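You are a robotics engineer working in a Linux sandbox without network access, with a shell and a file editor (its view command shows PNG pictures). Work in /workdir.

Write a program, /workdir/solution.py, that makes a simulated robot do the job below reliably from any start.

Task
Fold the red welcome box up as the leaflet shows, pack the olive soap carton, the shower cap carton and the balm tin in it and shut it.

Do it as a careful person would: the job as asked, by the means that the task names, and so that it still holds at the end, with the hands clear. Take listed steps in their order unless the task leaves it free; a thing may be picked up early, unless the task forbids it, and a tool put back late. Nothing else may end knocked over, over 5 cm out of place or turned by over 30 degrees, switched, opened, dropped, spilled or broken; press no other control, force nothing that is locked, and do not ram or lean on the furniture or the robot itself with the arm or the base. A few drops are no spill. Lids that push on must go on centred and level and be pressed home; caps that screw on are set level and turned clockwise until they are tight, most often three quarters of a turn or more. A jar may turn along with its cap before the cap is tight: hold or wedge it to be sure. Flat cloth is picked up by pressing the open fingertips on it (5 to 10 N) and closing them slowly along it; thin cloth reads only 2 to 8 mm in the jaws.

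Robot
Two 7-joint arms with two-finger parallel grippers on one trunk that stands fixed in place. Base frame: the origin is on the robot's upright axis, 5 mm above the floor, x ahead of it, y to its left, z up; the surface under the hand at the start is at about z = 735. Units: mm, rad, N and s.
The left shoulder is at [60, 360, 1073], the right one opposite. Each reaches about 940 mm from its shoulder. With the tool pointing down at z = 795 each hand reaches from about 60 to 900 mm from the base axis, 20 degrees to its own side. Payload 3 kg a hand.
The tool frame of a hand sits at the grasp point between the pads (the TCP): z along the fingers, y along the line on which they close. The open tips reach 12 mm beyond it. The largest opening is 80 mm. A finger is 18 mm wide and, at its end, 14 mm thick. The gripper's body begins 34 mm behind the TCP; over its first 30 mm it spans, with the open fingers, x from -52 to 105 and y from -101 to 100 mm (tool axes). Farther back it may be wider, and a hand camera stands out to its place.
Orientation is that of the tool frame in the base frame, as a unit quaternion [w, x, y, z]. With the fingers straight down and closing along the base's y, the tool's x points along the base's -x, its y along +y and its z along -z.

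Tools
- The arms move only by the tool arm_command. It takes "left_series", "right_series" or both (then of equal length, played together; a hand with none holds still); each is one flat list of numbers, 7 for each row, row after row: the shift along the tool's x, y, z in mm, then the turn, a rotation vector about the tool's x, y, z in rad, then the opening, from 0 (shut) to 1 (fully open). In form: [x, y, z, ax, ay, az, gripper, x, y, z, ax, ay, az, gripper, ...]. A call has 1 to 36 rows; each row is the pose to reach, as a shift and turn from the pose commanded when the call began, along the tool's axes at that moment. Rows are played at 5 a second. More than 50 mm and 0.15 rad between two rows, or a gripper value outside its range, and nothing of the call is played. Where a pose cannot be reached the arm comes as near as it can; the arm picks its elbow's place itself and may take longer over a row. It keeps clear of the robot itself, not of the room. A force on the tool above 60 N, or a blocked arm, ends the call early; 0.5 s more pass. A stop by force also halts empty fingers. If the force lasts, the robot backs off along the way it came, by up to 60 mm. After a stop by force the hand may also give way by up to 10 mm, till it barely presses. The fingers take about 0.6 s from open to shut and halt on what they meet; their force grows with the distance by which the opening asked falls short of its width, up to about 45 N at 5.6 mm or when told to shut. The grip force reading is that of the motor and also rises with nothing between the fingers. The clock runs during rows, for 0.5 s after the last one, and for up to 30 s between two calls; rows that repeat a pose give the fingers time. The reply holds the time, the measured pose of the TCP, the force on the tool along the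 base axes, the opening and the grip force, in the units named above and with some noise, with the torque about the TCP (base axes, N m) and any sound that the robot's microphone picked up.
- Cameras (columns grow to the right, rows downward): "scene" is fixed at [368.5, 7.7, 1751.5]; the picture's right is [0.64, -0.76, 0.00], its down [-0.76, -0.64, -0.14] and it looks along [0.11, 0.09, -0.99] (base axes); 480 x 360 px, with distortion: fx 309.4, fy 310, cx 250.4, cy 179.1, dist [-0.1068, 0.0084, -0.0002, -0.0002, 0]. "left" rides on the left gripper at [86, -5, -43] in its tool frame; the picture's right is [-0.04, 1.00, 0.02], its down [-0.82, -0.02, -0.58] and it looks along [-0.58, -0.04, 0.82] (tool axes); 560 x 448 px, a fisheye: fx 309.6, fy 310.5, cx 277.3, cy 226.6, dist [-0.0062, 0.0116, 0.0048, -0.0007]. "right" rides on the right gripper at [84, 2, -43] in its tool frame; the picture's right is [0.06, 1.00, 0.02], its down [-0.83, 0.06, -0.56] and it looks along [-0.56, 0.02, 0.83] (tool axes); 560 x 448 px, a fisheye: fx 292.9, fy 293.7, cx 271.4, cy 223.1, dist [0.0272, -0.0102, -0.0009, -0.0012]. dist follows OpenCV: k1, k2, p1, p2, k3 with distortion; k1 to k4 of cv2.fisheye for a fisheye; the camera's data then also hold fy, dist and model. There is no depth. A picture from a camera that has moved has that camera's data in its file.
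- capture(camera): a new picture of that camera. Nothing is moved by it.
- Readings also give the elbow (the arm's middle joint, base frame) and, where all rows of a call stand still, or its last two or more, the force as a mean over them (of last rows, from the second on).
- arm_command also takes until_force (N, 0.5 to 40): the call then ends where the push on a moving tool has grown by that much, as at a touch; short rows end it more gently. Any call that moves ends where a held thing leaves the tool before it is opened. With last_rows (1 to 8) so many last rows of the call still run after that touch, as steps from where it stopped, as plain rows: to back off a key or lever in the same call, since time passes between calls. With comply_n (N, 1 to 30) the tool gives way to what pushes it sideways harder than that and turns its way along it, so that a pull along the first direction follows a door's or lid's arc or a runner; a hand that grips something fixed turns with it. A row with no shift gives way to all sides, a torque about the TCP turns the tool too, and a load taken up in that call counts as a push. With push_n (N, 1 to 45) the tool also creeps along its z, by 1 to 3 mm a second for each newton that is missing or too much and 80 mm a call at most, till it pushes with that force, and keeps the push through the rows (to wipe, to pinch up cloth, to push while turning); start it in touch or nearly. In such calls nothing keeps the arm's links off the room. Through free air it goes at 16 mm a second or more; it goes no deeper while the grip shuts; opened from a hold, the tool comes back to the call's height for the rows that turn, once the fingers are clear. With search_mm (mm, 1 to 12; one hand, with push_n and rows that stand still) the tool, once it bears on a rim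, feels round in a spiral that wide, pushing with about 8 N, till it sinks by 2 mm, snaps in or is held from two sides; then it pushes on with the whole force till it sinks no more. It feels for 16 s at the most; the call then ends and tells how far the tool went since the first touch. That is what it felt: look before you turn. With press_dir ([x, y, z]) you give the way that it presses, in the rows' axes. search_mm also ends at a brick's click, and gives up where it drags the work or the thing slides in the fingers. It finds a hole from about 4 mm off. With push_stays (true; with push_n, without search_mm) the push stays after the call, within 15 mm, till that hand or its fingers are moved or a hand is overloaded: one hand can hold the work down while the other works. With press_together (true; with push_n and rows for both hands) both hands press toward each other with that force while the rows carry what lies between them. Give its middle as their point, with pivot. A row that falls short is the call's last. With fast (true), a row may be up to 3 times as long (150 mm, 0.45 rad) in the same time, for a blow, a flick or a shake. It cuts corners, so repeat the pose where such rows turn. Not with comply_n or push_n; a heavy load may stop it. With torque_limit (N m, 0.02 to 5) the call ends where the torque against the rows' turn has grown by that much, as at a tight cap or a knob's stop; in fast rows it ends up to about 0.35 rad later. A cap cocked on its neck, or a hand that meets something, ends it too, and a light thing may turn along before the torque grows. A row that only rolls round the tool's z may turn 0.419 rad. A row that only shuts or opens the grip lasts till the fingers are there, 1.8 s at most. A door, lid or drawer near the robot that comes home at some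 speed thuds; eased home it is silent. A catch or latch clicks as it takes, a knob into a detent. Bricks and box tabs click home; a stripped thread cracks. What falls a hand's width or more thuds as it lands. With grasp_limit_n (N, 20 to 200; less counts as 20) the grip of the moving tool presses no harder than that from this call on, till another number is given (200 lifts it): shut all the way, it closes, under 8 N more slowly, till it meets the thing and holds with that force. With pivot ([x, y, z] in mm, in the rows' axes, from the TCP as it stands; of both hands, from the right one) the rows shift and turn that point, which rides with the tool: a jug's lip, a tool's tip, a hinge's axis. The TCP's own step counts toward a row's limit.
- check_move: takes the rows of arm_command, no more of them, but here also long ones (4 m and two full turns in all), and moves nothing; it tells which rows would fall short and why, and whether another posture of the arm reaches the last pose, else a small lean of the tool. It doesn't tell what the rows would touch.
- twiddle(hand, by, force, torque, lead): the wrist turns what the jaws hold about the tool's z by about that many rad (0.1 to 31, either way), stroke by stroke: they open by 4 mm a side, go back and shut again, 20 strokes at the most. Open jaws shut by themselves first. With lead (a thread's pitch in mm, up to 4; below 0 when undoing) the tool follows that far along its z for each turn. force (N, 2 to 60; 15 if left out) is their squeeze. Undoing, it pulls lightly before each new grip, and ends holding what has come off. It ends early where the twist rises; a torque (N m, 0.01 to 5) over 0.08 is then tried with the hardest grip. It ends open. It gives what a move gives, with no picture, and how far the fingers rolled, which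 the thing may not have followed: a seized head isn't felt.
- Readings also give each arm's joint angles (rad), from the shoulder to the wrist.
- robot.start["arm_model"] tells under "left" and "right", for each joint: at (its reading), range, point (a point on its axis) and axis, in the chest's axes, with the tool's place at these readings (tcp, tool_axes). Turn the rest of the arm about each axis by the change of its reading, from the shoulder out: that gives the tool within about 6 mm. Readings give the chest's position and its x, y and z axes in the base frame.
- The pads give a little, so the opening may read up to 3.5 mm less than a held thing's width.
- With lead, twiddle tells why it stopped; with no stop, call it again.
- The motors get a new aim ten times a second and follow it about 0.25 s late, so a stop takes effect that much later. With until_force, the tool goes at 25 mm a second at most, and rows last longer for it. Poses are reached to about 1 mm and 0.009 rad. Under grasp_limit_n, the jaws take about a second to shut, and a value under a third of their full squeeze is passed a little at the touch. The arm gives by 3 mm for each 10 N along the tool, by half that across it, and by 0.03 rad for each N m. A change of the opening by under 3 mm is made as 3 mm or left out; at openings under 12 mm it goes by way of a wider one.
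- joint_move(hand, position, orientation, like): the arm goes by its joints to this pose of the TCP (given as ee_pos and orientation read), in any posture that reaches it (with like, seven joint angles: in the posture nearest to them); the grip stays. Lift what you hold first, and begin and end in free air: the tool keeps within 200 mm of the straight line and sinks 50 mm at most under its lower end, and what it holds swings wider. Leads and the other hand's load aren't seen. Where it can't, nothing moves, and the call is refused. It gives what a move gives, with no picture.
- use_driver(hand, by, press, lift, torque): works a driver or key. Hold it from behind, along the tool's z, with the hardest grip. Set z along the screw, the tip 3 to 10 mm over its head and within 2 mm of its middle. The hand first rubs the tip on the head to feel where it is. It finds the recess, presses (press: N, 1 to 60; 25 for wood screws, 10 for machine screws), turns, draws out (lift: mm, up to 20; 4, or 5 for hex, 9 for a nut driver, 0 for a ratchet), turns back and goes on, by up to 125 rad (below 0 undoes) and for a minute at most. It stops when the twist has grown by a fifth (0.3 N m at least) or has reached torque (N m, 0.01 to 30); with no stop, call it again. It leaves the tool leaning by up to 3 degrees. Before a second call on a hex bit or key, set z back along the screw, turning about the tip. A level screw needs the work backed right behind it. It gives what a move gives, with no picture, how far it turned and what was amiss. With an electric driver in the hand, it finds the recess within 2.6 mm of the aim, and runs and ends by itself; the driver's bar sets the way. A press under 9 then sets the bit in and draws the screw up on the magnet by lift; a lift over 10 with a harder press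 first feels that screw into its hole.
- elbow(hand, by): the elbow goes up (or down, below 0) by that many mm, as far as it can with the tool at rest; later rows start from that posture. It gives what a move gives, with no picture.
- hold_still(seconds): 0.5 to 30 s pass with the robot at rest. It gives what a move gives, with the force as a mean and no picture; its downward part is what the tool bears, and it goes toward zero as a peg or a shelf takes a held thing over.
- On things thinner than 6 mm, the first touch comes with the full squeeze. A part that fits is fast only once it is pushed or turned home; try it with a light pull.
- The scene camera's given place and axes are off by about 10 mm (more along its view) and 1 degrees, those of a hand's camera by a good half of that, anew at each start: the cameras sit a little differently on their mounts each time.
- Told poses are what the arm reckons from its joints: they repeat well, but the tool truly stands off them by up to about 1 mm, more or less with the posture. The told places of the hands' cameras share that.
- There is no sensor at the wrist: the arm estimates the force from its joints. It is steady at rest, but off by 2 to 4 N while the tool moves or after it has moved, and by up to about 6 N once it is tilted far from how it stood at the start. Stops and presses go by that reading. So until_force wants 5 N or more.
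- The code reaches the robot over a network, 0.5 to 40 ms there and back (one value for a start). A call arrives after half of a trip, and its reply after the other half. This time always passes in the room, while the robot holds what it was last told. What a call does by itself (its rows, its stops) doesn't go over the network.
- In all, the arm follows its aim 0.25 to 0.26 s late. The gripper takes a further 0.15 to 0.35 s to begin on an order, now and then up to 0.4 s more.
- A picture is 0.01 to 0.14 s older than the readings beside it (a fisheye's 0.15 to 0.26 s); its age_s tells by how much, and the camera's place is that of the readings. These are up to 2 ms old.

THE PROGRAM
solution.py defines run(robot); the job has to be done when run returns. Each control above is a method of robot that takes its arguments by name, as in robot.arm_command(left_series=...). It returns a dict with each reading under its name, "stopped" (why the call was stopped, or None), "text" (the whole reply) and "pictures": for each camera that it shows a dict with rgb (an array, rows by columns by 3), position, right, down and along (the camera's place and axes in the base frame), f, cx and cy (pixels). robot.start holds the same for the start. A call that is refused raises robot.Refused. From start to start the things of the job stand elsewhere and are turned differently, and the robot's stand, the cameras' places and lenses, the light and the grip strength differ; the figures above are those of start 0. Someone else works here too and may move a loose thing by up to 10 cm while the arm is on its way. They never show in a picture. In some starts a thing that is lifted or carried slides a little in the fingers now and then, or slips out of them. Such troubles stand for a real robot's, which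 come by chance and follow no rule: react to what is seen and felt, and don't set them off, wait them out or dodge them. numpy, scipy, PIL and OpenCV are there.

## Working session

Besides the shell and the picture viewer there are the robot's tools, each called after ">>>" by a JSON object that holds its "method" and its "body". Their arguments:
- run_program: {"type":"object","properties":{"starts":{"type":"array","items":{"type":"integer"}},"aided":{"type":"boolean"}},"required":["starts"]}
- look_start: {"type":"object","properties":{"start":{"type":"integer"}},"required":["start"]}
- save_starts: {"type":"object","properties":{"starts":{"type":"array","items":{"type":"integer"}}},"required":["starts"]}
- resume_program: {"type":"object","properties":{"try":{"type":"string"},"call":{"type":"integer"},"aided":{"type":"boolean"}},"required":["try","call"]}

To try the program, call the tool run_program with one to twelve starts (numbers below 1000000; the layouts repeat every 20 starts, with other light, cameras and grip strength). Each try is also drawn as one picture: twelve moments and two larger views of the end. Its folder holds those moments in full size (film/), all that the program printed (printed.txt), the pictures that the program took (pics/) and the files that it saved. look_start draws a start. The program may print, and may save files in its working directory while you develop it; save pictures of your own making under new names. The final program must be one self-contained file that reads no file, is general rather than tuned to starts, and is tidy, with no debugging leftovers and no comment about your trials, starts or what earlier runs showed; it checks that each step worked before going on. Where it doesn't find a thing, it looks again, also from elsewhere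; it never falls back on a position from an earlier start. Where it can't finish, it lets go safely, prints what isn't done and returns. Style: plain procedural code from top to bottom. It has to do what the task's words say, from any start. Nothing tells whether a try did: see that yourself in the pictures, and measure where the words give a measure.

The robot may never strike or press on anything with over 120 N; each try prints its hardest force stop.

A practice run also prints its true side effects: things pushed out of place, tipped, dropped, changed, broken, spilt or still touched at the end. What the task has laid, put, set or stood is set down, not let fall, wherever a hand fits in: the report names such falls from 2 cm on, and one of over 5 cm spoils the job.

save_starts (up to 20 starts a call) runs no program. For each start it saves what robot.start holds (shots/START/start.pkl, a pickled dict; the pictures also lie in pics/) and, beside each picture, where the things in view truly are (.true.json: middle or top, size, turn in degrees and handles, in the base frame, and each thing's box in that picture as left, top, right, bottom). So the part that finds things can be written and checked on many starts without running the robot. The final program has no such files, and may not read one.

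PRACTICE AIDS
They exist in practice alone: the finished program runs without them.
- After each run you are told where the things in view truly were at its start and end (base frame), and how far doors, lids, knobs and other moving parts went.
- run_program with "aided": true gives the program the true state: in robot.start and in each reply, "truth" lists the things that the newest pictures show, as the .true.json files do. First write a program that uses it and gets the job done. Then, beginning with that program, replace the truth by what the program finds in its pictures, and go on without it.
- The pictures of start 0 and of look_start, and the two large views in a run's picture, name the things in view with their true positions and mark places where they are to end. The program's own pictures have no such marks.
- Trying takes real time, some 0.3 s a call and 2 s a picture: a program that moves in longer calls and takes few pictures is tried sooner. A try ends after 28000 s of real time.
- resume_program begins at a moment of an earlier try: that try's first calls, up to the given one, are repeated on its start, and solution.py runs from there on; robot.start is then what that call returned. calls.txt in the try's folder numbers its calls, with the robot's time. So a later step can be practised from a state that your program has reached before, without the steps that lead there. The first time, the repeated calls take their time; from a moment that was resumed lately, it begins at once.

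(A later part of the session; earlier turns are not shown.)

```bash
cd /workdir && cat src/70_pack.py src/80_shut.py src/90_run.py; cat dev/build.py dev/shim.py dev/ed.py dev/lg.sh; cat dev/show.py
```

```text
# ---------------------------------------------------------------- packing

def fit_item(name, points, place):
    """Fit an item's solid to the points of its patch, which a camera at `place` casts on the plane that it lies on.

    Gives the item and how badly it fits.
    """
    ways = np.array([level(heading)[:2] for heading in range(0, 360, 10)])
    reaches = (points @ ways.T).max(axis=0)

    def misses(values, usual):
        axes = np.abs(ways @ turn(UP, values[2])[:2, :2])
        foot = ways @ values[:2] + (values[3:5].mean() if name == "balm tin" else axes @ values[3:5]) / 2
        top = foot + (foot - ways @ place[:2]) * values[5] / (place[2] - values[5])
        miss = np.maximum(foot, top) - reaches
        if name == "balm tin":
            miss *= np.where((top > foot + 2) & (miss > 0), 0.1, 1.0)
        return np.append(np.arcsinh(miss), (values[3:] - usual) / (0.04 * usual))

    options = []
    for rarity, order in ((0, (0, 1, 2)), (5, (0, 2, 1)), (5, (1, 2, 0)))[:1 if name == "balm tin" else 3]:
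        usual = np.array(ITEMS[name][0], float)[list(order)]
        for yaw in (0, 45, 90, 135):
            fit = least_squares(misses, np.concatenate([points.mean(axis=0), [yaw], usual]), args=(usual,), max_nfev=25)
            options.append(({"place": fit.x[:2], "yaw": fit.x[2], "size": fit.x[3:]}, fit.cost + rarity))
    return min(options, key=lambda option: option[1])


def patches_of(mask):
    """The cells of each patch in a mask that is about as large as one of the toiletries."""
    mask = mask.astype(np.uint8)
    patches, _ = ndimage.label(cv2.dilate(cv2.morphologyEx(mask, cv2.MORPH_OPEN, np.ones((2, 2))), np.ones((7, 7))))
    found = []
    for number, (rows, columns) in enumerate(ndimage.find_objects(patches), 1):
        patch = (patches[rows, columns] == number) & (mask[rows, columns] > 0)
        if 38 < max(patch.shape) < 150 and patch.sum() > 150:
            found.append(np.argwhere(patch) + [rows.start, columns.start])
    return found


def find_items(view):
    """The toiletries that a view shows, by name."""
    place = eye(view)[0] - UP * (state["box"]["z"] + FLOOR)
    steps = np.arange(-1.6 * place[2], 1.6 * place[2])
    colours, seen = from_above(view, state["box"]["z"] + FLOOR, place[0] + steps, place[1] + steps)
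    tint = tint_of(cv2.GaussianBlur(colours, (0, 0), 0.7)) - state["table tint"][view["hand"]] - WHITE_AGAINST_TABLE
    found = {}
    for name, (_, hue, _) in ITEMS.items():
        strength = tint @ level(hue)[:2]
        alike = seen & (tint[..., 0] < 0.55) & (strength > cosd(33) * np.linalg.norm(tint, axis=-1))
        patches = [place[:2] + steps[cells] for least in (0.14, 0.22, 0.32) for cells in patches_of(alike & (strength > least))]
        fits = [fit_item(name, points, place) for points in patches if on_table(points.mean(axis=0)) > 0]
        DEV.setdefault('fits', {})[name] = fits
        item, misfit = min(fits, key=lambda fit: fit[1], default=(None, np.inf))
        if misfit < 24:
            found[name] = item
    return found


def gap_to(name, item, points):
    """How far level points are from an item's sides."""
    local = np.abs((points - item["place"]) @ turn(UP, item["yaw"])[:2, :2])
    if name == "balm tin":
        return np.linalg.norm(local, axis=1) - item["size"][0] / 2
    return np.linalg.norm(np.maximum(local - item["size"][:2] / 2, 0), axis=1)


def best_grip(name, items):
    """The grip that leaves the fingers most room: the hand's heading, the width gripped, the opening and that room.

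    Only the item that goes into the middle of the empty box can be set down there with the jaws across its short side.
    """
    item = items[name]
    turns = range(0, 180, 15) if name == "balm tin" else (0, 90) if name == "olive soap carton" and not state["packed"] else (90,)
    options = []
    for angle in turns:
        heading = (item["yaw"] + angle - 95) % 180 + 95
        width = item["size"][0 if angle else 1]
        for play in (9, 5):
            opening = min(80, width + 2 * play)
            fingers = np.array([(x, side * (opening / 2 + y)) for x in (-9, 0, 9) for y in (0, 8, 17) for side in (-1, 1)])
            fingers = item["place"] + fingers @ turn(UP, heading)[:2, :2].T
            room = min([(opening - width) / 2] + [gap_to(other, items[other], fingers).min() for other in items if other != name])
            options.append({"heading": heading, "width": width, "opening": opening, "room": room, "lengthwise": name == "balm tin" or angle > 0})
    return max(options, key=lambda grip: grip["room"] - abs(grip["heading"] - 170) / 100 - grip["lengthwise"])


def hover_over(name, items):
    """Bring the hand over an item, looking again till it lies where the hand is.  Gives the grip, or None if it is gone."""
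    grip = best_grip(name, items)
    for _ in range(4):
        travel({"right": (np.append(items[name]["place"], state["box"]["z"] + 100), attitude(grip["heading"]), 80)}, 100)
        items = find_items(snap(["right"])[0])
        if name not in items:
            return None
        grip = dict(best_grip(name, items), place=items[name]["place"])
        if np.linalg.norm(grip["place"] - state["right"][0][:2]) < 12:
            return grip
    return None


def seek(name):
    """Look for an item from one place after the other and end above it.  Gives the grip for it."""
    for x, y in ((450, -120), (540, -90), (430, 40), (540, 60)):
        travel({"right": (np.array([x, y, state["box"]["z"] + 280]), attitude(180, (8, 0)), 80)}, 280)
        set_posture("right", ELBOW_TUCKED_IN)
        items = find_items(snap(["right"])[0])
        grip = name in items and hover_over(name, items)
        if grip:
            return grip
    raise RuntimeError("the " + name + " was not found")


def is_held(grip):
    return abs(measured("right")[2] - grip["width"]) < 9


def pick_up(grip):
    low = (np.append(grip["place"], state["box"]["z"] + FLOOR + GRIP_HEIGHT), attitude(grip["heading"]), grip["opening"])
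    move({"right": [shifted(low, 80 * UP), shifted(low, 50 * UP)]}, wait=2)
    if follow({"right": [shifted(low, 18 * UP)]}, speed=25, until_force=8) != "done" or feel({"right": -18 * UP}):
        move({"right": [shifted(state["right"], 1.5 * UP)]}, wait=1)
    grip["height"] = measured("right")[0][2] - state["box"]["z"]
    note('pick', {k: np.round(v, 1).tolist() for k, v in grip.items() if k != 'lengthwise'})
    deep_enough = grip["height"] < FLOOR + GRIP_HEIGHT + 5
    if deep_enough:
        set_jaws("right", 0, grasp_limit_n=20)
    if not is_held(grip):
        set_jaws("right", 80)
    move({"right": [shifted(low, 15 * UP, state["right"][2])]}, speed=30)
    move({"right": [shifted(low, 64 * UP, state["right"][2])]}, speed=80, wait=1)
    return deep_enough and is_held(grip)


def set_down(name, grip):
    """Carry the held item over its place in the box, lower it till it stands and let it go.  Tells whether it got there."""
    low = pose((ITEMS[name][2], 2 + 5 * (grip["width"] > 63), grip["height"]), attitude(180 if grip["lengthwise"] else 270), 0)
    move({"right": [shifted(low, 64 * UP)]}, speed=120, wait=2)
    if not is_held(grip):
        return False
    settle(["right"])
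    if follow({"right": [shifted(low, 26 * UP)]}, speed=25, until_force=7) == "done":
        feel({"right": -30 * UP}, speed=8)
    arrived = is_held(grip) and measured("right")[0][2] - low[0][2] < 9
    note('down', to_box(measured("right")[0]), measured("right")[2])
    set_jaws("right", min(80, measured("right")[2] + 8))
    rise(["right"], 100)
    return arrived


def pack():
    """Pack the items in their order; one that a neighbour leaves no room to grip waits till the others are in."""
    park(HANDS)
    waiting = [name for name in ITEMS if name not in state["packed"]]
    put_off = []
    for _ in range(8):
        name = waiting[0]
        tag('pack ' + name[:4])
        grip = seek(name)
        if grip["room"] < 1 and name not in put_off:
            put_off.append(name)
            waiting.append(waiting.pop(0))
        elif pick_up(grip) and set_down(name, grip):
            state["packed"].append(waiting.pop(0))
        if not waiting:
            break
    look({"back wall": (0, 70)}, 80)
    return not waiting




# ---------------------------------------------------------------- shutting

def rising(angle):
    """The direction that rises by `angle` from the way in which the flat lid lay."""
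    return np.array([0.0, cosd(angle), sind(angle)])


def lid_end(u, wall, lid):
    return np.array([u, 66.6, CARD / 2]) + 51 * rising(wall) + 123 * rising(wall + lid)


def behind_lid(wall, lid, inset=14.0):
    """The left hand's front finger against the lid's outer face, `inset` from its end."""
    corner = lid_end(-28, wall, lid) + rising(wall + lid - 90) * CARD / 2 - inset * rising(max(wall + lid, 62))
    return pose(corner, attitude(0, (0, 42)), 66, (0, 46, 0))


def astride_hinge(lid):
    """The left hand with one finger behind the upright back wall and the other on the lid."""
    return pose((-28, 68.5, 42), attitude(0, (0, 99 - lid)), 66, (0, -33, 0))


def before_flap(lid, flap):
    """The right hand's fingertips on the outer face of the flap."""
    slope = 90 + lid + flap
    corner = lid_end(14, 90, lid) + 26 * rising(slope) + rising(slope - 90) * CARD / 2
    return pose(corner, attitude(-90, (0, np.interp(flap, [60, 100], [-32, -25]))), 78, (-8.5, 0, 0))


def raise_lid():
    """Hold the front wall down by its corner, push the back wall upright and bring the lid over."""
    wall, lid = state["box"]["back wall"], state["box"]["lid"]
    park(HANDS)
    holder = pose((-86, -65, 64), attitude(-90, (0, -45)), 0, (8.5, 0, 0))
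    travel({"right": holder, "left": shifted(behind_lid(wall, lid), backward(90))}, 230)
    press("right", 20)
    move({"left": [behind_lid(*angles) for angles in np.linspace((wall, lid), (90, max(18, lid)), 8)]}, speed=70, wait=10)
    angles = np.linspace(max(18, lid), 52, 6)
    move({"left": [behind_lid(90, angle, inset) for angle, inset in zip(angles, np.linspace(14, 48, 6))] + [astride_hinge(60)]}, speed=40, wait=3)
    move({"right": [holder, shifted(holder, backward(-45) + 25 * UP)]}, speed=80, wait=1)
    settle(["right"])


def tuck_flap():
    """Bend the flap in, lower the lid till the flap is behind the front wall, and press it home."""
    move({"right": [shifted(before_flap(60, 45), backward(-25))]})
    move({"right": [before_flap(60, flap) for flap in range(45, 112, 11)]}, speed=30)
    angles = np.linspace(60, 75, 6)
    move({"left": [astride_hinge(angle) for angle in angles], "right": [before_flap(angle, min(115, 182 - angle)) for angle in angles]}, speed=15)
    move({"right": [shifted(state["right"], backward(-90) + 40 * UP)]}, speed=80)
    move({"left": [astride_hinge(angle) for angle in (80, 85, 89)]}, speed=15, spin=10)
    pause(6)
    move({"left": [shifted(state["left"], backward(10) + 10 * UP), shifted(state["left"], backward(150) + 150 * UP)]}, speed=100)
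    state["box"].update({"back wall": 88.0, "lid": 91.0, "flap": 90.0})


def press_lid():
    travel({"right": pose((0, -54, 64), attitude(-90), 60)}, 110)
    feel({"right": -16 * UP}, 12, 6)
    pause(8)
    rise(["right"])


def shut():
    raise_lid()
    tuck_flap()
    press_lid()
    look({"back wall": (0, 92), "lid": (0, 96)}, 0)
    return state["box"]["back wall"] > 80 and state["box"]["back wall"] + state["box"]["lid"] > 174


# ---------------------------------------------------------------- the job

def back_off():
    """Set down what is carried, let go of everything and take the hands up."""
    if state["right"][2] == 0 and measured("right")[2] > 15:
        feel({"right": (state["box"]["z"] + 5 - state["right"][0][2]) * UP})
    for hand in HANDS[::-1]:
        state[hand] = measured(hand)
        set_jaws(hand, min(80, max(30, measured(hand)[2] + 8)))
        lift = max(0.0, state["box"]["z"] + 200 - state[hand][0][2])
        away = shifted(state[hand], -min(lift, 50) * state[hand][1][:, 2])
        follow({hand: [away, shifted(away, max(0.0, lift - 50) * UP)]}, speed=80, wait=1)
    settle(HANDS)


def try_step(what, step):
    """Do a step, which tells whether it has worked, up to three times."""
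    for attempt in range(3):
        tag(step.__name__ + '+' * attempt)
        try:
            if step():
                return True
            print("Not yet done:", what)
        except RuntimeError as trouble:
            print("Not yet done:", what, "-", trouble)
            failed()
            back_off()
            look({})
        failed()
    return False


def run(robot):
    state.update({"robot": robot, "reply": robot.start, "clicks": 0, "packed": [], "table tint": {}, "trims": {hand: np.zeros(6) for hand in HANDS}})
    state.update({hand: measured(hand) for hand in HANDS})
    steps = [("find the flat box", survey), ("turn it to the hands", lay_out), ("fold up the sides", fold_sides), ("fold in the ears", fold_ears),
             ("fold and lock the front wall", fold_front), ("crease the back wall", fold_back), ("fold the lid's flap", fold_flap),
             ("fold the lid's wings", fold_wings), ("stand the box on its base", set_tray_down), ("pack the toiletries", pack), ("shut the lid", shut)]
    steps = begin(robot, steps)
    while steps and try_step(*steps[0]):
        steps.pop(0)
    if steps:
        print("Left undone:", ", ".join(what for what, _ in steps))
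    tag('end')
"""build.py [OPTIONS [RUN TAG]]: solution.py from src + shim, with the state at TAG of RUN."""
import sys, glob, pickle, base64, zlib
src = ''.join(open(f).read() for f in sorted(glob.glob('/workdir/src/*.py')))
src += '\n' + open('/workdir/dev/shim.py').read(); saved = None
if len(sys.argv) > 2:
    sys.path.insert(0, '/workdir/dev'); from show import records
    m = [m for m in records(sys.argv[2], 'marks.pkl') if m[0] == sys.argv[3]][0]
    saved = base64.b64encode(zlib.compress(pickle.dumps(m))).decode(); print('resume at call', m[1])
src += f'\nSAVED = {saved!r}\nOPTIONS = dict({sys.argv[1] if len(sys.argv) > 1 else ""})\n'
open('/workdir/solution.py', 'w').write(src); compile(src, 'solution.py', 'exec')
# ---------------------------------------------------------------- development aids
import pickle, time, json
TRUE = {'side+':'right side','side-':'left side','front ear+':'right front ear','front ear-':'left front ear','back ear+':'right back ear','back ear-':'left back ear','front wall':'front wall','wall top':'wall top','inner wall':'inner wall','back wall':'back wall','lid':'lid','wing+':'right lid wing','wing-':'left lid wing','flap':'lid flap'}
ABBR = dict(zip(TRUE, 'S+ S- FE+ FE- BE+ BE- FW WT IW BW LID W+ W- FL'.split()))
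DEV = {'truth': {}, 'live': {}, 'n': 0, 'tag': '', 'chunk': 36}
def note(*a):
    with open('log.txt', 'a') as f: print('#', *a, file=f)
def true_box():
    T = DEV['live']; b = T.get('red welcome box') or DEV['truth']['red welcome box']
    box = dict(x=b['centre'][0], y=b['centre'][1], z=DEV['z'], yaw=b['yaw'], tipped=0.0)
    for k, n in TRUE.items(): box[k] = DEV['truth'].get('red welcome box ' + n, {'now': 0.0})['now']
    def res(p):
        F = panel_frames(dict(box, x=p[0], y=p[1], yaw=p[2], tipped=p[3])); r = list(F['base'][1] - b['centre']) + [0.3 * wrap(p[2] - b['yaw']), 0.3 * (p[3] - b['tilt'])]
        for k, n in TRUE.items():
            t = T.get('red welcome box ' + n)
            if t:
                _, c, w, _ = PANELS[k]; R, s = F[k]
                d = R.T @ (np.array(t['pivot']) - s) - [c[0], c[1], 0]
                r += [d @ [w[0], w[1], 0], d[2]] if ('ear' in k or 'wing' in k) else list(d)
        return r
    p = least_squares(res, [box['x'], box['y'], box['yaw'], b['tilt']]).x
    return dict(box, x=p[0], y=p[1], yaw=p[2], tipped=p[3])
def take_truth(r):
    if 'truth' in r:
        DEV['live'] = {t['name']: t for t in r['truth']}; DEV['truth'].update(DEV['live'])
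        if 'z' not in DEV and 'red welcome box' in DEV['truth']: DEV['z'] = DEV['truth']['red welcome box']['foot_top_z'][0]
class Spy:
    def __init__(self, robot):
        self.robot = robot; self.start = robot.start; self.Refused = robot.Refused; take_truth(robot.start)
    def __getattr__(self, name):
        def call(**kw):
            r = getattr(self.robot, name)(**kw); DEV['n'] += 1; take_truth(r)
            rec = {k: v for k, v in r.items() if k != 'pictures'}
            rec.update(call=name, n=DEV['n'], tag=DEV['tag'], kw={k: (len(v) // 7 if k.endswith('series') else v) for k, v in kw.items()}, box=dict(state.get('box') or {}))
            with open('log.pkl', 'ab') as f: pickle.dump(rec, f)
            return r
        return call
def tag(t):
    DEV['tag'] = t
    note(DEV['n'], t)
    with open('marks.pkl', 'ab') as f: pickle.dump((t, DEV['n'], {k: v for k, v in state.items() if k not in ('robot', 'reply')}, dict(DEV)), f)
_send = send
def send(rows, **options):
    c = DEV['chunk']; n = len(next(iter(rows.values())))
    if options or c >= 36: return _send(rows, **options)
    for i in range(0, n, c):
        out = _send({h: p[i:i + c] for h, p in rows.items()})
        if out != 'done': break
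    return out
def true_room():
    free = np.ones((MAP_X.size, MAP_Y.size), np.uint8)
    for n, t in DEV['truth'].items():
        if 'welcome box' in n or 'size' not in t or 'centre' not in t or t['foot_top_z'][1] < DEV['z'] + 5: continue
        P = np.array([(a * t['size'][0] / 2, b * t['size'][1] / 2, 0) for a, b in ((1, 1), (-1, 1), (-1, -1), (1, -1))]) @ turn(UP, t['yaw']).T + t['centre']
        cv2.fillPoly(free, [np.round(np.stack([P[:, 1] - MAP_Y[0], P[:, 0] - MAP_X[0]], 1) / CELL).astype(np.int32)], 0)
    state['room'] = (ndimage.distance_transform_edt(free) - ndimage.distance_transform_edt(1 - free)) * CELL
    t = DEV['truth']['box leaflet']; n = level(t['yaw'] + 90)[:2]
    state['edge'] = (n, n @ t['centre'][:2] - 96 - 385)
def begin(robot, steps):
    import zlib, base64
    state.update(robot=Spy(robot))
    if SAVED:
        m = pickle.loads(zlib.decompress(base64.b64decode(SAVED))); state.update(m[2]); DEV.update(m[3]); take_truth(robot.start); DEV['chunk'] = 36; DEV['fails'] = 0
        steps = steps[[s.__name__ for _, s in steps].index(m[0].strip('+').split()[0]):]
    DEV.update(OPTIONS)
    if 'until' in OPTIONS: steps = steps[:[s.__name__ for _, s in steps].index(OPTIONS['until']) + 1]
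    return steps
def failed():
    import traceback
    note(traceback.format_exc(limit=-4)); DEV['fails'] = DEV.get('fails', 0) + 1
    if DEV['fails'] > OPTIONS.get('tolerate', 0): raise SystemExit
def seen(views, box, ranges, rough, wrong, fits):
    t = true_box() if 'red welcome box' in DEV['truth'] else state['box']
    with open('looks.pkl', 'ab') as f: pickle.dump((DEV['tag'], [dict(v, rgb=v['rgb'].astype(np.uint8)) for v in views], box, ranges, t, state['trims']), f)
    note('look', DEV['tag'], f'wrong {wrong:.3f} share {fits[0][1]:.2f} {fits[1][1]:.2f}', ' '.join(f"{ABBR.get(k, k)}={t[k]:.0f}({wrap(box[k] - t[k]):+.0f},{wrap(state['box'][k] - t[k]):+.0f})".replace('(+0,+0)', '').replace('-0', '0').replace('+0', '0') for k in ['x', 'y', 'yaw'] + list(ranges)))
def compare():
    if 'red welcome box' not in DEV['truth']: return
    t = true_box(); b = state['box']
    print('cmp', DEV['tag'], ' '.join(f"{ABBR.get(k, k)}={t[k]:.0f}{wrap(b[k] - t[k]):+.1f}" for k in t if abs(t[k]) > 1 or abs(b[k] - t[k]) > 1))
def keep(name, value):
    DEV['kept'] = (name, value); t = DEV['tag']; tag(t + ' ' + name); DEV['tag'] = t; DEV['kept'] = None
def resumed(name):
    k = DEV.get('kept'); DEV['kept'] = None
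    return k[1] if k and k[0] == name else None
def sub(p,*pairs):
    import glob
    p=glob.glob('/workdir/src/'+p+'*')[0] if p[0].isdigit() else p
    s=open(p).read()
    for a,b in zip(pairs[::2],pairs[1::2]):
        assert a in s,(p,a); s=s.replace(a,b)
    open(p,'w').write(s)
def swap(p,first,nxt,text):
    import glob
    p=glob.glob('/workdir/src/'+p+'*')[0] if p[0].isdigit() else p
    s=open(p).read(); a=s.index(first); b=s.index(nxt,a+1) if nxt else len(s)
    open(p,'w').write(s[:a]+text+s[b:])
#!/bin/bash
# lg.sh RUN [pattern]
for d in /workdir/runs/$1*; do echo "== $(basename $d)"; grep -E "${2:-look|push|Error|^# (pick|down)}" $d/log.txt | sed 's/^# //; s/^look //; s/wrong 0/w/; s/share 0/s/; s/\.0\([],]\)/\1/g; s/True/E/g; s/False/t/g' | cut -c1-170; done
import sys, pickle, glob, os
exec(''.join(open(f).read() for f in sorted(glob.glob('/workdir/src/[123]0_*.py'))) + open('/workdir/dev/shim.py').read())
def records(run, name='log.pkl'):
    d = sorted(glob.glob(f'/workdir/runs/{run}') or glob.glob(f'/workdir/runs/{run}*'))[-1]
    with open(d + '/' + name, 'rb') as f:
        while True:
            try: yield pickle.load(f)
            except EOFError: return
def fmt(a, n=0): return ','.join(f'{x:.{n}f}' for x in a)
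if __name__ == '__main__':
    run = sys.argv[1]; want = sys.argv[2] if len(sys.argv) > 2 else ''
    lo, hi = (map(int, want.split('-')) if want[:1].isdigit() else (0, 9999))
    exec(open('/workdir/dev/geo.py').read()); pics = []
    prev = {}; lasttag = None; pb = ''
    for r in records(run):
        take_truth(r)
        if r['call'] == 'capture': continue
        if not (lo <= r['n'] <= hi) or (want and not want[0].isdigit() and not any(r['tag'].startswith(w) for w in want.split(','))): continue
        if r['tag'] != lasttag: print('==', r['tag']); lasttag = r['tag']
        state['reply'] = r; state['box'] = r['box'] if 'yaw' in r['box'] else dict(x=0, y=0, z=0, yaw=0)
        B = turn(UP, state['box']['yaw']); s = f"{r['n']} t{r.get('t', 0):.0f}"
        for h in HANDS:
            if h + '_ee_pos' in r and (h + '_series' in r['kw'] or np.linalg.norm(force_on(h)) > 6):
                s += f" {h[0].upper() if h + '_series' in r['kw'] else h[0]}({fmt(to_box(measured(h)[0]), 1)})F({fmt(B.T @ force_on(h))})"
                if prev.get(h) != round(measured(h)[2]): s += f'w{measured(h)[2]:.1f}'; prev[h] = round(measured(h)[2])
        if 'red welcome box' in DEV['truth']:
            b = true_box(); q = fmt(list(to_box([b['x'], b['y'], b['z']])[:2]) + [wrap(b['yaw'] - state['box']['yaw']), b['tipped']]).replace('-0', '0')
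            if q != pb: s += f' box({q})'; pb = q
            for k in TRUE:
                if abs(prev.get(k, 0) - b[k]) >= 1: s += f' {ABBR[k]}{b[k]:.0f}'; prev[k] = b[k]
            s += ' [' + ' '.join(near({h: measured(h) for h in HANDS}, b)) + ']' if os.environ.get('G') else ''
            if len(sys.argv) > 3 and str(r['n']) in sys.argv[3].split(','): pics += [picture({h: measured(h) for h in HANDS}, b, v) for v in eval(sys.argv[4])]
        if r['stopped']: s += ' STOP ' + ('' if 'until_force' in r['kw'] and 'passed' not in r['stopped'] else r['stopped'][:60])
        for l in r['text'].split('\n'):
            if l and not l.startswith(('t:', 'left_', 'right_', 'chest', 'stopped in', 'stops so', 'left joints', 'right joints')): s += ' | ' + l.replace('out of reach, approached as far as the arm can', 'SHORT')[:170]
        print(s.replace(' []', '').replace('-0,', '0,').replace('-0)', '0)'))
    if pics:
        c = 3 if len(pics) != 4 else 2; pics += [pics[0] * 0] * (-len(pics) % min(c, len(pics)))
        cv2.imwrite('/workdir/tmp/a.png', np.vstack([np.hstack(pics[i:i + c]) for i in range(0, len(pics), c)]))
```

```bash
cd /workdir && ls runs | tail -20; G=1 python3 dev/show.py 042 | cut -c1-220 | head -60
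```

```text
037_start2
037_start3
037_start4
037_start5
037_start6
037_start7
037_start8
038_start18
039_start1
039_start5
039_start6
039_start8
040_start0
040_start1
040_start23
040_start5
040_start6
040_start8
041_start23
042_start23
== fold_front
104 t214 R(-159.6,-140.7,150.1)F(-1,0,2)w70.0 box(1,0,0,0) S+73 S-81 FE+86 FE-86 BE+87
105 t217 L(86.8,50.6,80.5)F(-1,-1,0)w43.9 BE-87
106 t219 L(86.9,50.8,60.5)F(-1,-2,0)
107 t221 L(87.1,34.1,29.2)F(0,0,0) [L.body~BE+:3]
108 t223 L(87.2,34.3,29.2)F(0,0,0)w3.1 box(0,-2,0,0) S+90
109 t228 L(16.6,-71.3,28.9)F(-1,0,-1) box(-54,-9,-64,0)
110 t232 R(-0.0,-226.9,27.1)F(0,0,0) box(0,-2,0,0)
111 t234 R(-0.5,-227.1,7.1)F(1,-2,1)
112 t236 R(-0.1,-226.5,0.8)F(1,0,1) STOP 
113 t238 R(-0.5,-215.9,0.9)F(-1,-10,2)w68.3 box(1,1,0,0)
114 t241 l(87.8,38.8,30.0)F(1,9,1) R(-0.9,-209.4,24.4)F(-2,-11,0) box(1,3,0,0) FW5 WT9 IW8
115 t243 R(-0.2,-172.7,44.9)F(0,-4,3)w69.4 box(1,1,0,0) FW0 WT23 IW64
116 t249 R(28.1,-70.1,63.4)F(2,-2,2)w69.7 box(0,-1,0,0) FE+90 FE-92 FW90 WT20 IW53 [L.block~R.body:23]
117 t254 R(28.2,-44.5,68.8)F(-1,-3,2)w25.5 [L.body~R.body:11]
118 t255 R(28.4,-40.3,66.7)F(-2,-4,6) FE+92 WT21 IW56 [L.body~R.body:6]
119 t256 R(28.3,-40.0,66.4)F(-3,-5,12) FE+94 WT22 [L.body~R.body:6]
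120 t257 R(28.2,-38.7,66.0)F(-3,-7,12)w26.9 FE+107 FE-95 WT24 IW54 [L.body~R.body:4]
121 t258 R(28.3,-37.4,64.2)F(-4,-6,19)w26.5 FE+110 WT34 IW51 [L.body~R.body:2]
122 t259 R(28.0,-36.9,63.5)F(-5,-8,24)w26.9 FE+112 FE-96 WT37 [L.body~R.body:1]
123 t260 R(28.2,-36.2,63.5)F(-5,-11,23) FE+113 WT39 IW49 [L.body~R.body:0]
124 t261 R(28.3,-35.7,63.1)F(-7,-12,34) FE+115 FE-97 FW92 WT43 IW44 [L.body~R.body:-1]
125 t262 R(28.3,-35.0,62.4)F(-7,-15,34)w27.5 WT46 IW44 [L.body~R.body:-2]
126 t265 r(28.7,-34.0,61.7)F(-6,-13,33)w27.2 S-83 FE+114 FE-99 WT54 IW37 [L.body~R.body:-3]
127 t272 R(28.3,-59.0,62.7)F(-1,-1,5)w61.9 box(0,-2,0,0) S-81 FE+87 FE-86 FW50 WT49 IW50 [L.block~R.body:20]
128 t278 l(88.6,41.4,30.6)F(5,18,-1) R(30.2,-51.9,56.2)F(-4,-25,31)w45.6 box(2,7,-1,0) S-89 FE+147 FE-138 FW51 WT117 IW-4 [L.block~R.body:21]
129 t279 L(86.7,33.9,29.0)F(-2,-1,2)w29.9 box(-1,35,0,0) S+81 S-81 FE+86 FE-86 FW21 WT101 IW23 [L.body~S+:8 L.body~R.body:17]
130 t281 L(86.5,94.8,144.2)F(0,-1,0) WT99 IW24
131 t286 R(27.8,-52.9,28.1)F(0,0,1)w25.2 box(-2,48,3,0) S+80 FE+67 WT74 IW22 [R.body~IW:2 R.cam~IW:1]
132 t288 R(27.7,-45.7,13.6)F(0,0,2)w41.1 box(1,51,3,0) FE+69 FW9 WT89 IW28 [R.body~FE+:7 R.body~IW:2 R.cam~FE-:7]
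133 t292 R(28.2,-60.5,12.9)F(0,0,1)w12.6 box(3,54,3,0) FW1 WT80 IW26 [R.body~FE+:7 R.body~IW:2 R.cam~IW:1 R.f+~IW:-7]
134 t293 R(28.1,-60.5,13.4)F(0,1,1)w7.8 box(5,54,2,0) [R.body~FE+:7 R.body~IW:2 R.cam~IW:2 R.f+~IW:-8]
135 t295 R(27.6,-59.7,13.5)F(1,0,1)w12.9 [R.body~IW:2 R.cam~IW:1 R.f+~IW:-5]
136 t296 R(27.8,-58.5,12.3)F(0,0,9) WT81 [R.cam~IW:1 R.f+~IW:-5]
137 t298 R(28.5,-58.4,12.8)F(-1,-1,8)w7.5 box(8,56,0,0) IW25 [R.body~FE+:7 R.body~IW:2 R.cam~IW:1 R.f+~IW:-7]
138 t299 R(28.4,-58.1,12.7)F(-4,-8,26) WT82 IW23 [R.body~FE+:7 R.cam~IW:0 R.f+~IW:-8]
139 t300 R(28.5,-57.9,12.7)F(-4,-9,33)w7.1 box(8,57,0,0) WT84 IW22 [R.body~IW:2 R.cam~IW:0 R.f+~IW:-8]
140 t301 R(28.3,-57.8,12.8)F(-4,-9,33) [R.body~FE+:7 R.body~IW:2 R.cam~IW:1 R.f+~IW:-8]
141 t302 R(28.5,-59.7,13.5)F(0,0,1)w13.3 WT79 IW24 [R.body~IW:3 R.f+~IW:-4]
142 t303 R(28.5,-58.2,13.0)F(1,1,7) IW26 [R.body~FE+:8 R.cam~IW:1 R.f+~IW:-4]
143 t304 R(28.6,-57.2,12.5)F(0,1,11) IW27 [R.body~FE+:7 R.body~IW:2 R.cam~IW:1 R.f+~IW:-4]
144 t306 R(28.8,-58.3,12.8)F(0,-3,15)w7.1 box(9,57,0,0) IW26 [R.body~FE+:7 R.body~IW:2 R.cam~IW:1 R.f+~IW:-7]
145 t307 R(28.9,-58.0,12.8)F(-3,-9,29) WT81 IW24 [R.body~FE+:7 R.cam~IW:0 R.f+~IW:-7]
146 t308 R(28.8,-55.9,12.8)F(-6,-11,42) WT98 IW7 [R.body~FE+:7 R.cam~IW:0 R.f+~IW:-7]
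147 t309 R(28.8,-55.9,12.8)F(-6,-11,42) [R.body~FE+:7 R.body~IW:2 R.cam~IW:1 R.f+~IW:-8]
148 t310 R(28.1,-59.6,13.3)F(0,0,1)w13.3 WT80 IW23 [R.body~FE+:8 R.cam~IW:2 R.f+~IW:-4]
149 t311 R(28.5,-58.1,12.9)F(-1,1,8) IW25 [R.body~FE+:8 R.body~IW:2 R.cam~IW:1 R.f+~IW:-4]
150 t312 R(28.6,-57.5,12.8)F(0,2,11) WT79 IW27 [R.body~FE+:8 R.body~IW:2 R.cam~IW:1 R.f+~IW:-4]
151 t314 R(28.9,-57.9,12.9)F(-1,1,12)w7.1 IW25 [R.body~FE+:8 R.body~IW:2 R.f+~IW:-7]
152 t315 R(28.9,-57.7,12.8)F(-3,-7,28) [R.body~FE+:8 R.body~IW:2 R.cam~IW:0 R.f+~IW:-7]
153 t316 R(28.8,-55.6,12.6)F(-4,-10,43) WT98 IW8 [R.body~IW:2 R.cam~IW:0 R.f+~IW:-8]
154 t317 R(28.8,-51.8,11.1)F(-3,-1,45) WT134 IW-29 [R.body~FE+:6 R.body~IW:2 R.cam~IW:1 R.f+~IW:-8]
155 t318 R(29.1,-50.0,7.6)F(-2,5,43) WT169 IW-64 [R.body~FE+:3 R.cam~IW:1 R.f+~IW:-8]
156 t319 R(29.1,-49.9,7.5)F(-4,0,51) [R.body~FE+:3 R.body~IW:2 R.cam~IW:1 R.f+~IW:-8]
157 t320 R(27.5,-56.0,13.4)F(1,-1,1)w20.1 box(9,56,0,0) WT124 IW-24 [R.cam~IW:1]
158 t322 R(28.1,-53.1,11.3)F(0,1,13) box(9,56,1,0) WT126 [R.body~FE+:7 R.body~IW:1 R.cam~IW:-1]
159 t323 R(28.2,-50.5,10.1)F(-1,4,21) WT134 IW-28 [R.body~FE+:6 R.cam~IW:-1]
160 t324 R(28.2,-49.3,9.2)F(-1,5,24) box(10,56,1,0) WT140 IW-33 [R.body~FE+:5 R.body~IW:1 R.cam~IW:-2]
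161 t325 R(27.9,-46.3,15.7)F(0,-1,2)w60.2 box(10,57,1,0) FW7 WT125 IW-23 [R.body~IW:2 R.cam~IW:1]
162 t326 R(28.2,-46.2,115.0)F(0,0,-1) FW13 WT90 IW-24 [L.block~R.body:28]
```

```bash
cd /workdir && G=1 python3 dev/show.py 040_start1 fold_front | cut -c1-200 | head -50; cat dev/geo.py | head -80
```

```text
== fold_front
104 t220 R(-159.9,-140.8,150.8)F(-2,1,-2)w69.9 box(0,1,0,0) S+70 S-80 FE+86 FE-86 BE+87 BE-87
105 t223 L(86.0,48.7,81.8)F(-1,2,1)w43.8 box(0,0,0,0)
106 t225 L(86.4,48.4,61.8)F(-1,0,0)
107 t227 L(86.2,33.9,29.2)F(1,1,-1) box(0,1,0,0) [L.body~BE+:4]
108 t228 L(86.2,34.1,29.4)F(1,0,0)w2.6 box(0,0,0,0) S+90
109 t234 L(28.7,-38.5,29.5)F(-2,0,-2) box(-39,25,-65,0)
110 t238 R(0.3,-227.7,26.8)F(-2,-2,1) box(1,0,0,0)
111 t239 R(-0.1,-227.4,7.6)F(0,0,0)
112 t242 R(0.1,-226.8,-0.3)F(-2,0,1) STOP 
113 t243 R(-0.1,-215.3,-0.2)F(-2,-9,4)w69.3 box(1,2,0,0)
114 t246 l(88.2,38.1,30.3)F(-1,8,-2) R(-0.8,-208.1,23.1)F(-4,-10,2) box(2,5,0,0) FW6 WT8 IW8 [R.f+~IW:-3]
115 t249 R(-0.6,-167.1,43.4)F(-2,-3,3)w69.9 box(1,2,0,0) FW0 WT69 IW17 [R.f+~IW:-3]
116 t255 R(28.6,-71.1,47.3)F(-2,0,6) box(1,0,0,0) S-82 FE+90 FE-105 FW88 WT66 IW14 [L.block~R.body:26]
117 t261 R(28.9,-46.2,42.6)F(-2,-5,6)w42.9 box(1,1,0,0) S-89 FE+91 FE-106 FW90 WT81 [L.body~R.body:13]
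118 t262 L(87.0,33.8,29.5)F(1,-1,-3)w29.6 box(1,3,0,0) S+89 [L.body~R.body:11]
119 t264 L(87.4,87.4,148.3)F(0,-2,-2)
120 t269 R(28.2,-51.5,28.2)F(1,1,5)w26.4 box(0,5,0,0) S+90 FE+90 FE-90 FW89 WT97 IW50
121 t272 R(28.8,-45.7,12.6)F(-1,-2,3)w38.6 box(0,3,0,0) FE+90 FE-90 IW47 [R.body~FW:7 R.body~WT:5 R.body~IW:7 R.cam~S-:5 R.cam~FW:5 R.cam~WT:3 R.cam~IW:5]
122 t275 R(28.7,-57.5,13.6)F(-1,4,4)w15.4 box(0,2,0,1) S+88 FW90 WT73 IW97 [R.body~FE+:6 R.body~FW:6 R.body~WT:3 R.body~IW:4 R.cam~S-:6 R.cam~FE-:5 R.cam~FW:5 R.cam~WT:2 R.cam~IW:3]
123 t277 R(28.9,-59.6,12.6)F(-2,1,2)w9.0 box(0,4,0,0) WT71 IW109 [R.body~FE+:7 R.body~FW:7 R.body~WT:3 R.body~IW:5 R.cam~S-:6 R.cam~FE-:6 R.cam~FW:5 R.cam~WT:2]
124 t278 R(28.0,-58.7,11.3)F(1,0,2)w13.0 box(0,3,0,0) WT73 IW106 [R.body~FE+:6 R.body~FW:6 R.body~WT:2 R.body~IW:4 R.cam~S-:5 R.cam~FE-:5 R.cam~FW:4 R.cam~WT:1 R.cam~IW:2]
125 t280 R(28.1,-58.8,11.3)F(1,0,2)w9.3 box(0,4,0,0) WT75 [R.body~FE+:6 R.body~WT:2 R.body~IW:4 R.cam~S-:4 R.cam~FE-:5 R.cam~FW:4 R.cam~WT:1 R.cam~IW:2]
126 t281 R(28.3,-58.2,11.2)F(-4,-6,17) box(0,5,0,0) [R.body~FE+:6 R.body~FW:6 R.body~IW:4 R.cam~S-:4 R.cam~FW:4 R.cam~WT:1 R.cam~IW:2]
127 t282 R(28.3,-58.0,11.3)F(-5,-11,31) [R.body~FE+:6 R.body~FW:6 R.body~WT:2 R.cam~S-:4 R.cam~FE-:4 R.cam~FW:4 R.cam~WT:1 R.cam~IW:2]
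128 t283 R(28.4,-58.0,11.3)F(-6,-12,32) [R.body~FE+:6 R.body~WT:2 R.cam~S-:4 R.cam~FE-:4 R.cam~WT:1 R.cam~IW:2]
129 t284 R(28.0,-59.1,11.3)F(0,0,1)w13.0 box(0,4,0,0) WT76 IW103 [R.body~FE+:6 R.body~FW:6 R.body~WT:2 R.body~IW:4 R.cam~S-:4 R.cam~FE-:5 R.cam~FW:4 R.cam~WT:1 R.cam~IW:2]
130 t286 R(28.0,-59.1,11.3)F(0,0,2)w9.3 WT78 [R.body~FE+:6 R.body~FW:6 R.body~WT:3 R.body~IW:4 R.cam~S-:4 R.cam~FE-:5 R.cam~FW:4 R.cam~WT:1 R.cam~IW:3]
131 t287 R(28.2,-58.5,11.3)F(-3,-7,17) box(0,5,0,0) [R.body~FE+:6 R.body~FW:6 R.body~WT:3 R.body~IW:4 R.cam~S-:4 R.cam~FW:4 R.cam~WT:1 R.cam~IW:3]
132 t288 R(28.5,-57.8,11.0)F(-7,-14,33) WT79 [R.body~FE+:6 R.body~WT:2 R.body~IW:4 R.cam~S-:4 R.cam~FE-:4 R.cam~FW:3 R.cam~WT:1 R.cam~IW:2]
133 t289 R(28.9,-57.7,9.3)F(-7,-17,38) IW101 [R.body~FE+:4 R.body~FW:3 R.body~WT:1 R.body~IW:2 R.cam~S-:2 R.cam~FE-:2 R.cam~FW:2 R.cam~WT:-1 R.cam~IW:0] | heard: click, click
134 t290 R(29.0,-57.8,8.3)F(-8,-16,40) WT80 [R.body~FW:2 R.body~WT:-0 R.body~IW:1 R.cam~S-:2 R.cam~FE-:1 R.cam~FW:1 R.cam~WT:-2 R.cam~IW:-1]
135 t291 R(28.5,-55.4,11.0)F(0,0,0)w20.3 box(-1,7,0,0) IW99 [R.body~FE+:6 R.body~FW:5 R.body~WT:2 R.body~IW:4 R.cam~S-:5 R.cam~FE-:4 R.cam~FW:4 R.cam~IW:3]
136 t293 R(29.0,-53.9,8.3)F(-4,-2,9) [R.body~FE+:3 R.body~FW:2 R.body~WT:-0 R.body~IW:1 R.cam~S-:3 R.cam~FE-:1 R.cam~FW:1 R.cam~WT:-2 R.cam~IW:-1]
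137 t294 R(28.9,-52.7,7.2)F(-8,-4,20) WT88 IW91 [R.body~FE+:2 R.body~FW:1 R.body~WT:-0 R.body~IW:1 R.cam~S-:3 R.cam~FE-:0 R.cam~FW:-1 R.cam~WT:-2 R.cam~IW:-1]
138 t295 R(29.0,-52.5,7.2)F(-9,-7,27) [R.body~FE+:3 R.body~WT:-0 R.body~IW:1 R.cam~S-:3 R.cam~FW:-0 R.cam~WT:-2 R.cam~IW:-0]
139 t296 R(28.1,-46.2,12.9)F(-2,-1,2)w60.3 box(-1,10,0,0) [R.body~FE+:8 R.body~FW:7 R.body~WT:5 R.body~IW:7 R.cam~S-:6 R.cam~FW:6 R.cam~WT:4 R.cam~IW:6]
140 t298 R(28.0,-45.2,113.6)F(-2,0,0) [L.block~R.body:21]
141 t300 L(86.4,142.9,170.8)F(-2,0,0)w80.0 R(-107.2,-86.2,169.3)F(-1,1,2)w80.0
142 t301
import mujoco
def bx(x, y, h): return [(a, b, -c) for a in x for b in y for c in h]
def cyl(r, hs): return [(r * np.cos(t), r * np.sin(t), -h) for t in np.arange(12) * np.pi / 6 for h in hs]
PARTS = {'body': bx((-20, 20), (-102, 102), (46,)) + bx((-22, 22), (-102, 102), (115,)) + bx((-31, 31), (-35, 35), (100, 138)) + bx((-18, 18), (-90, 90), (138,)),
         'block': bx((-52, -30), (-18, 18), (62, 100)), 'cam': bx((75, 112), (-20, 20), (45, 85)), 'rod': bx((30,), (-8, 8), (98, 112)) + bx((90,), (-8, 8), (70, 85)),
         'l7': cyl(44, (112, 165)), 'l6': cyl(47, (165, 275)),
         'f+': bx((-9, 9), (0, 14), (0,)) + bx((-10, 10), (0, 26), (46,)), 'f-': bx((-9, 9), (0, -14), (0,)) + bx((-10, 10), (0, -26), (46,))}
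SH = {f'{h[0].upper()}.{k}': v for h in HANDS for k, v in PARTS.items()}
SH.update({ABBR.get(k, k): [(u, v, z) for u, v in p[3] for z in (-1.5, 1.5)] for k, p in PANELS.items()})
SH['table'] = bx((-900, 900), (-900, 900), (0, 100))
NAMES = list(SH)
xml = '<mujoco><asset>' + ''.join(f'<mesh name="m{i}" vertex="{" ".join(str(x / 1000) for p in v for x in p)}"/>' for i, v in enumerate(SH.values())) + '</asset><worldbody>' + ''.join(f'<body mocap="true"><geom type="mesh" mesh="m{i}"/></body>' for i in range(len(SH))) + '</worldbody></mujoco>'
GM = mujoco.MjModel.from_xml_string(xml); GD = mujoco.MjData(GM)
def put(n, R, p):
    i = NAMES.index(n); GD.mocap_pos[i] = np.array(p) / 1000; GD.mocap_quat[i] = np.roll(Rotation.from_matrix(R).as_quat(), 1); PLACED[n] = np.array(SH[n]) @ R.T + p
PLACED = {}
def stage(hands, box):
    for h, (p, R, w) in hands.items():
        for k in PARTS: put(f'{h[0].upper()}.{k}', R, p + R[:, 1] * w / 2 * {'f+': 1, 'f-': -1}.get(k, 0))
    for k, (R, p) in panel_frames(box).items(): put(ABBR.get(k, k), R, p)
    put('table', np.eye(3), [500, 0, box['z']]); mujoco.mj_kinematics(GM, GD)
def near(hands, box, lim=8):
    stage(hands, box); out = []; hh = (99, '')
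    for i, a in enumerate(NAMES):
        for j, b in enumerate(NAMES):
            if '.' not in a or j <= i or a[:2] == b[:2]: continue
            d = 1000 * mujoco.mj_geomDistance(GM, GD, i, j, 0.04, None)
            if '.' in b and d == 0: continue
            if '.' in b: hh = min(hh, (d, f'{a}~{b}:{d:.0f}'))
            elif d != 0 and d < (-2.5 if a[2] == 'f' else lim): out.append(f'{a}~{b}:{d:.0f}')
    return out + [hh[1]] * (hh[0] < 30)
def picture(hands, box, view, s=1.3, size=(420, 560), centre=(0, 30, 70)):
    from scipy.spatial import ConvexHull
    stage(hands, box); az, el = view
    f = -np.array([cosd(az) * cosd(el), sind(az) * cosd(el), sind(el)]); r = np.array([-sind(az), cosd(az), 0]); A = np.stack([r, np.cross(f, r), f], 1)
    im = np.full(size + (3,), 255, np.uint8); zb = np.full(size, 1e9); yy, xx = np.mgrid[:size[0], :size[1]]; ids = np.zeros(size, np.int32)
    for k, (n, P) in enumerate(PLACED.items()):
        if n == 'table': continue
        Q = (to_box(P) - centre) @ A * s + [size[1] / 2, size[0] / 2, 0]; H = ConvexHull(Q)
        col = np.array((200, 170, 120) if n[:2] == 'L.' else (120, 200, 130) if n[:2] == 'R.' else (90, 90, 250))
        for t, e in zip(H.simplices, H.equations):
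            if e[2] > -1e-3: continue
            m = np.zeros(size, np.uint8); cv2.fillConvexPoly(m, np.round(Q[t, :2]).astype(np.int32), 1)
            z = np.clip(-(e[0] * xx + e[1] * yy + e[3]) / e[2], Q[t, 2].min(), Q[t, 2].max()); m = (m > 0) & (z < zb)
            zb[m] = z[m]; ids[m] = k + 1; im[m] = col * (0.75 - 0.25 * (e[:3] @ [0.4, 0.7, 0.6]))
    im[(ids != np.roll(ids, 1, 0)) | (ids != np.roll(ids, 1, 1))] = 0
    return im
```

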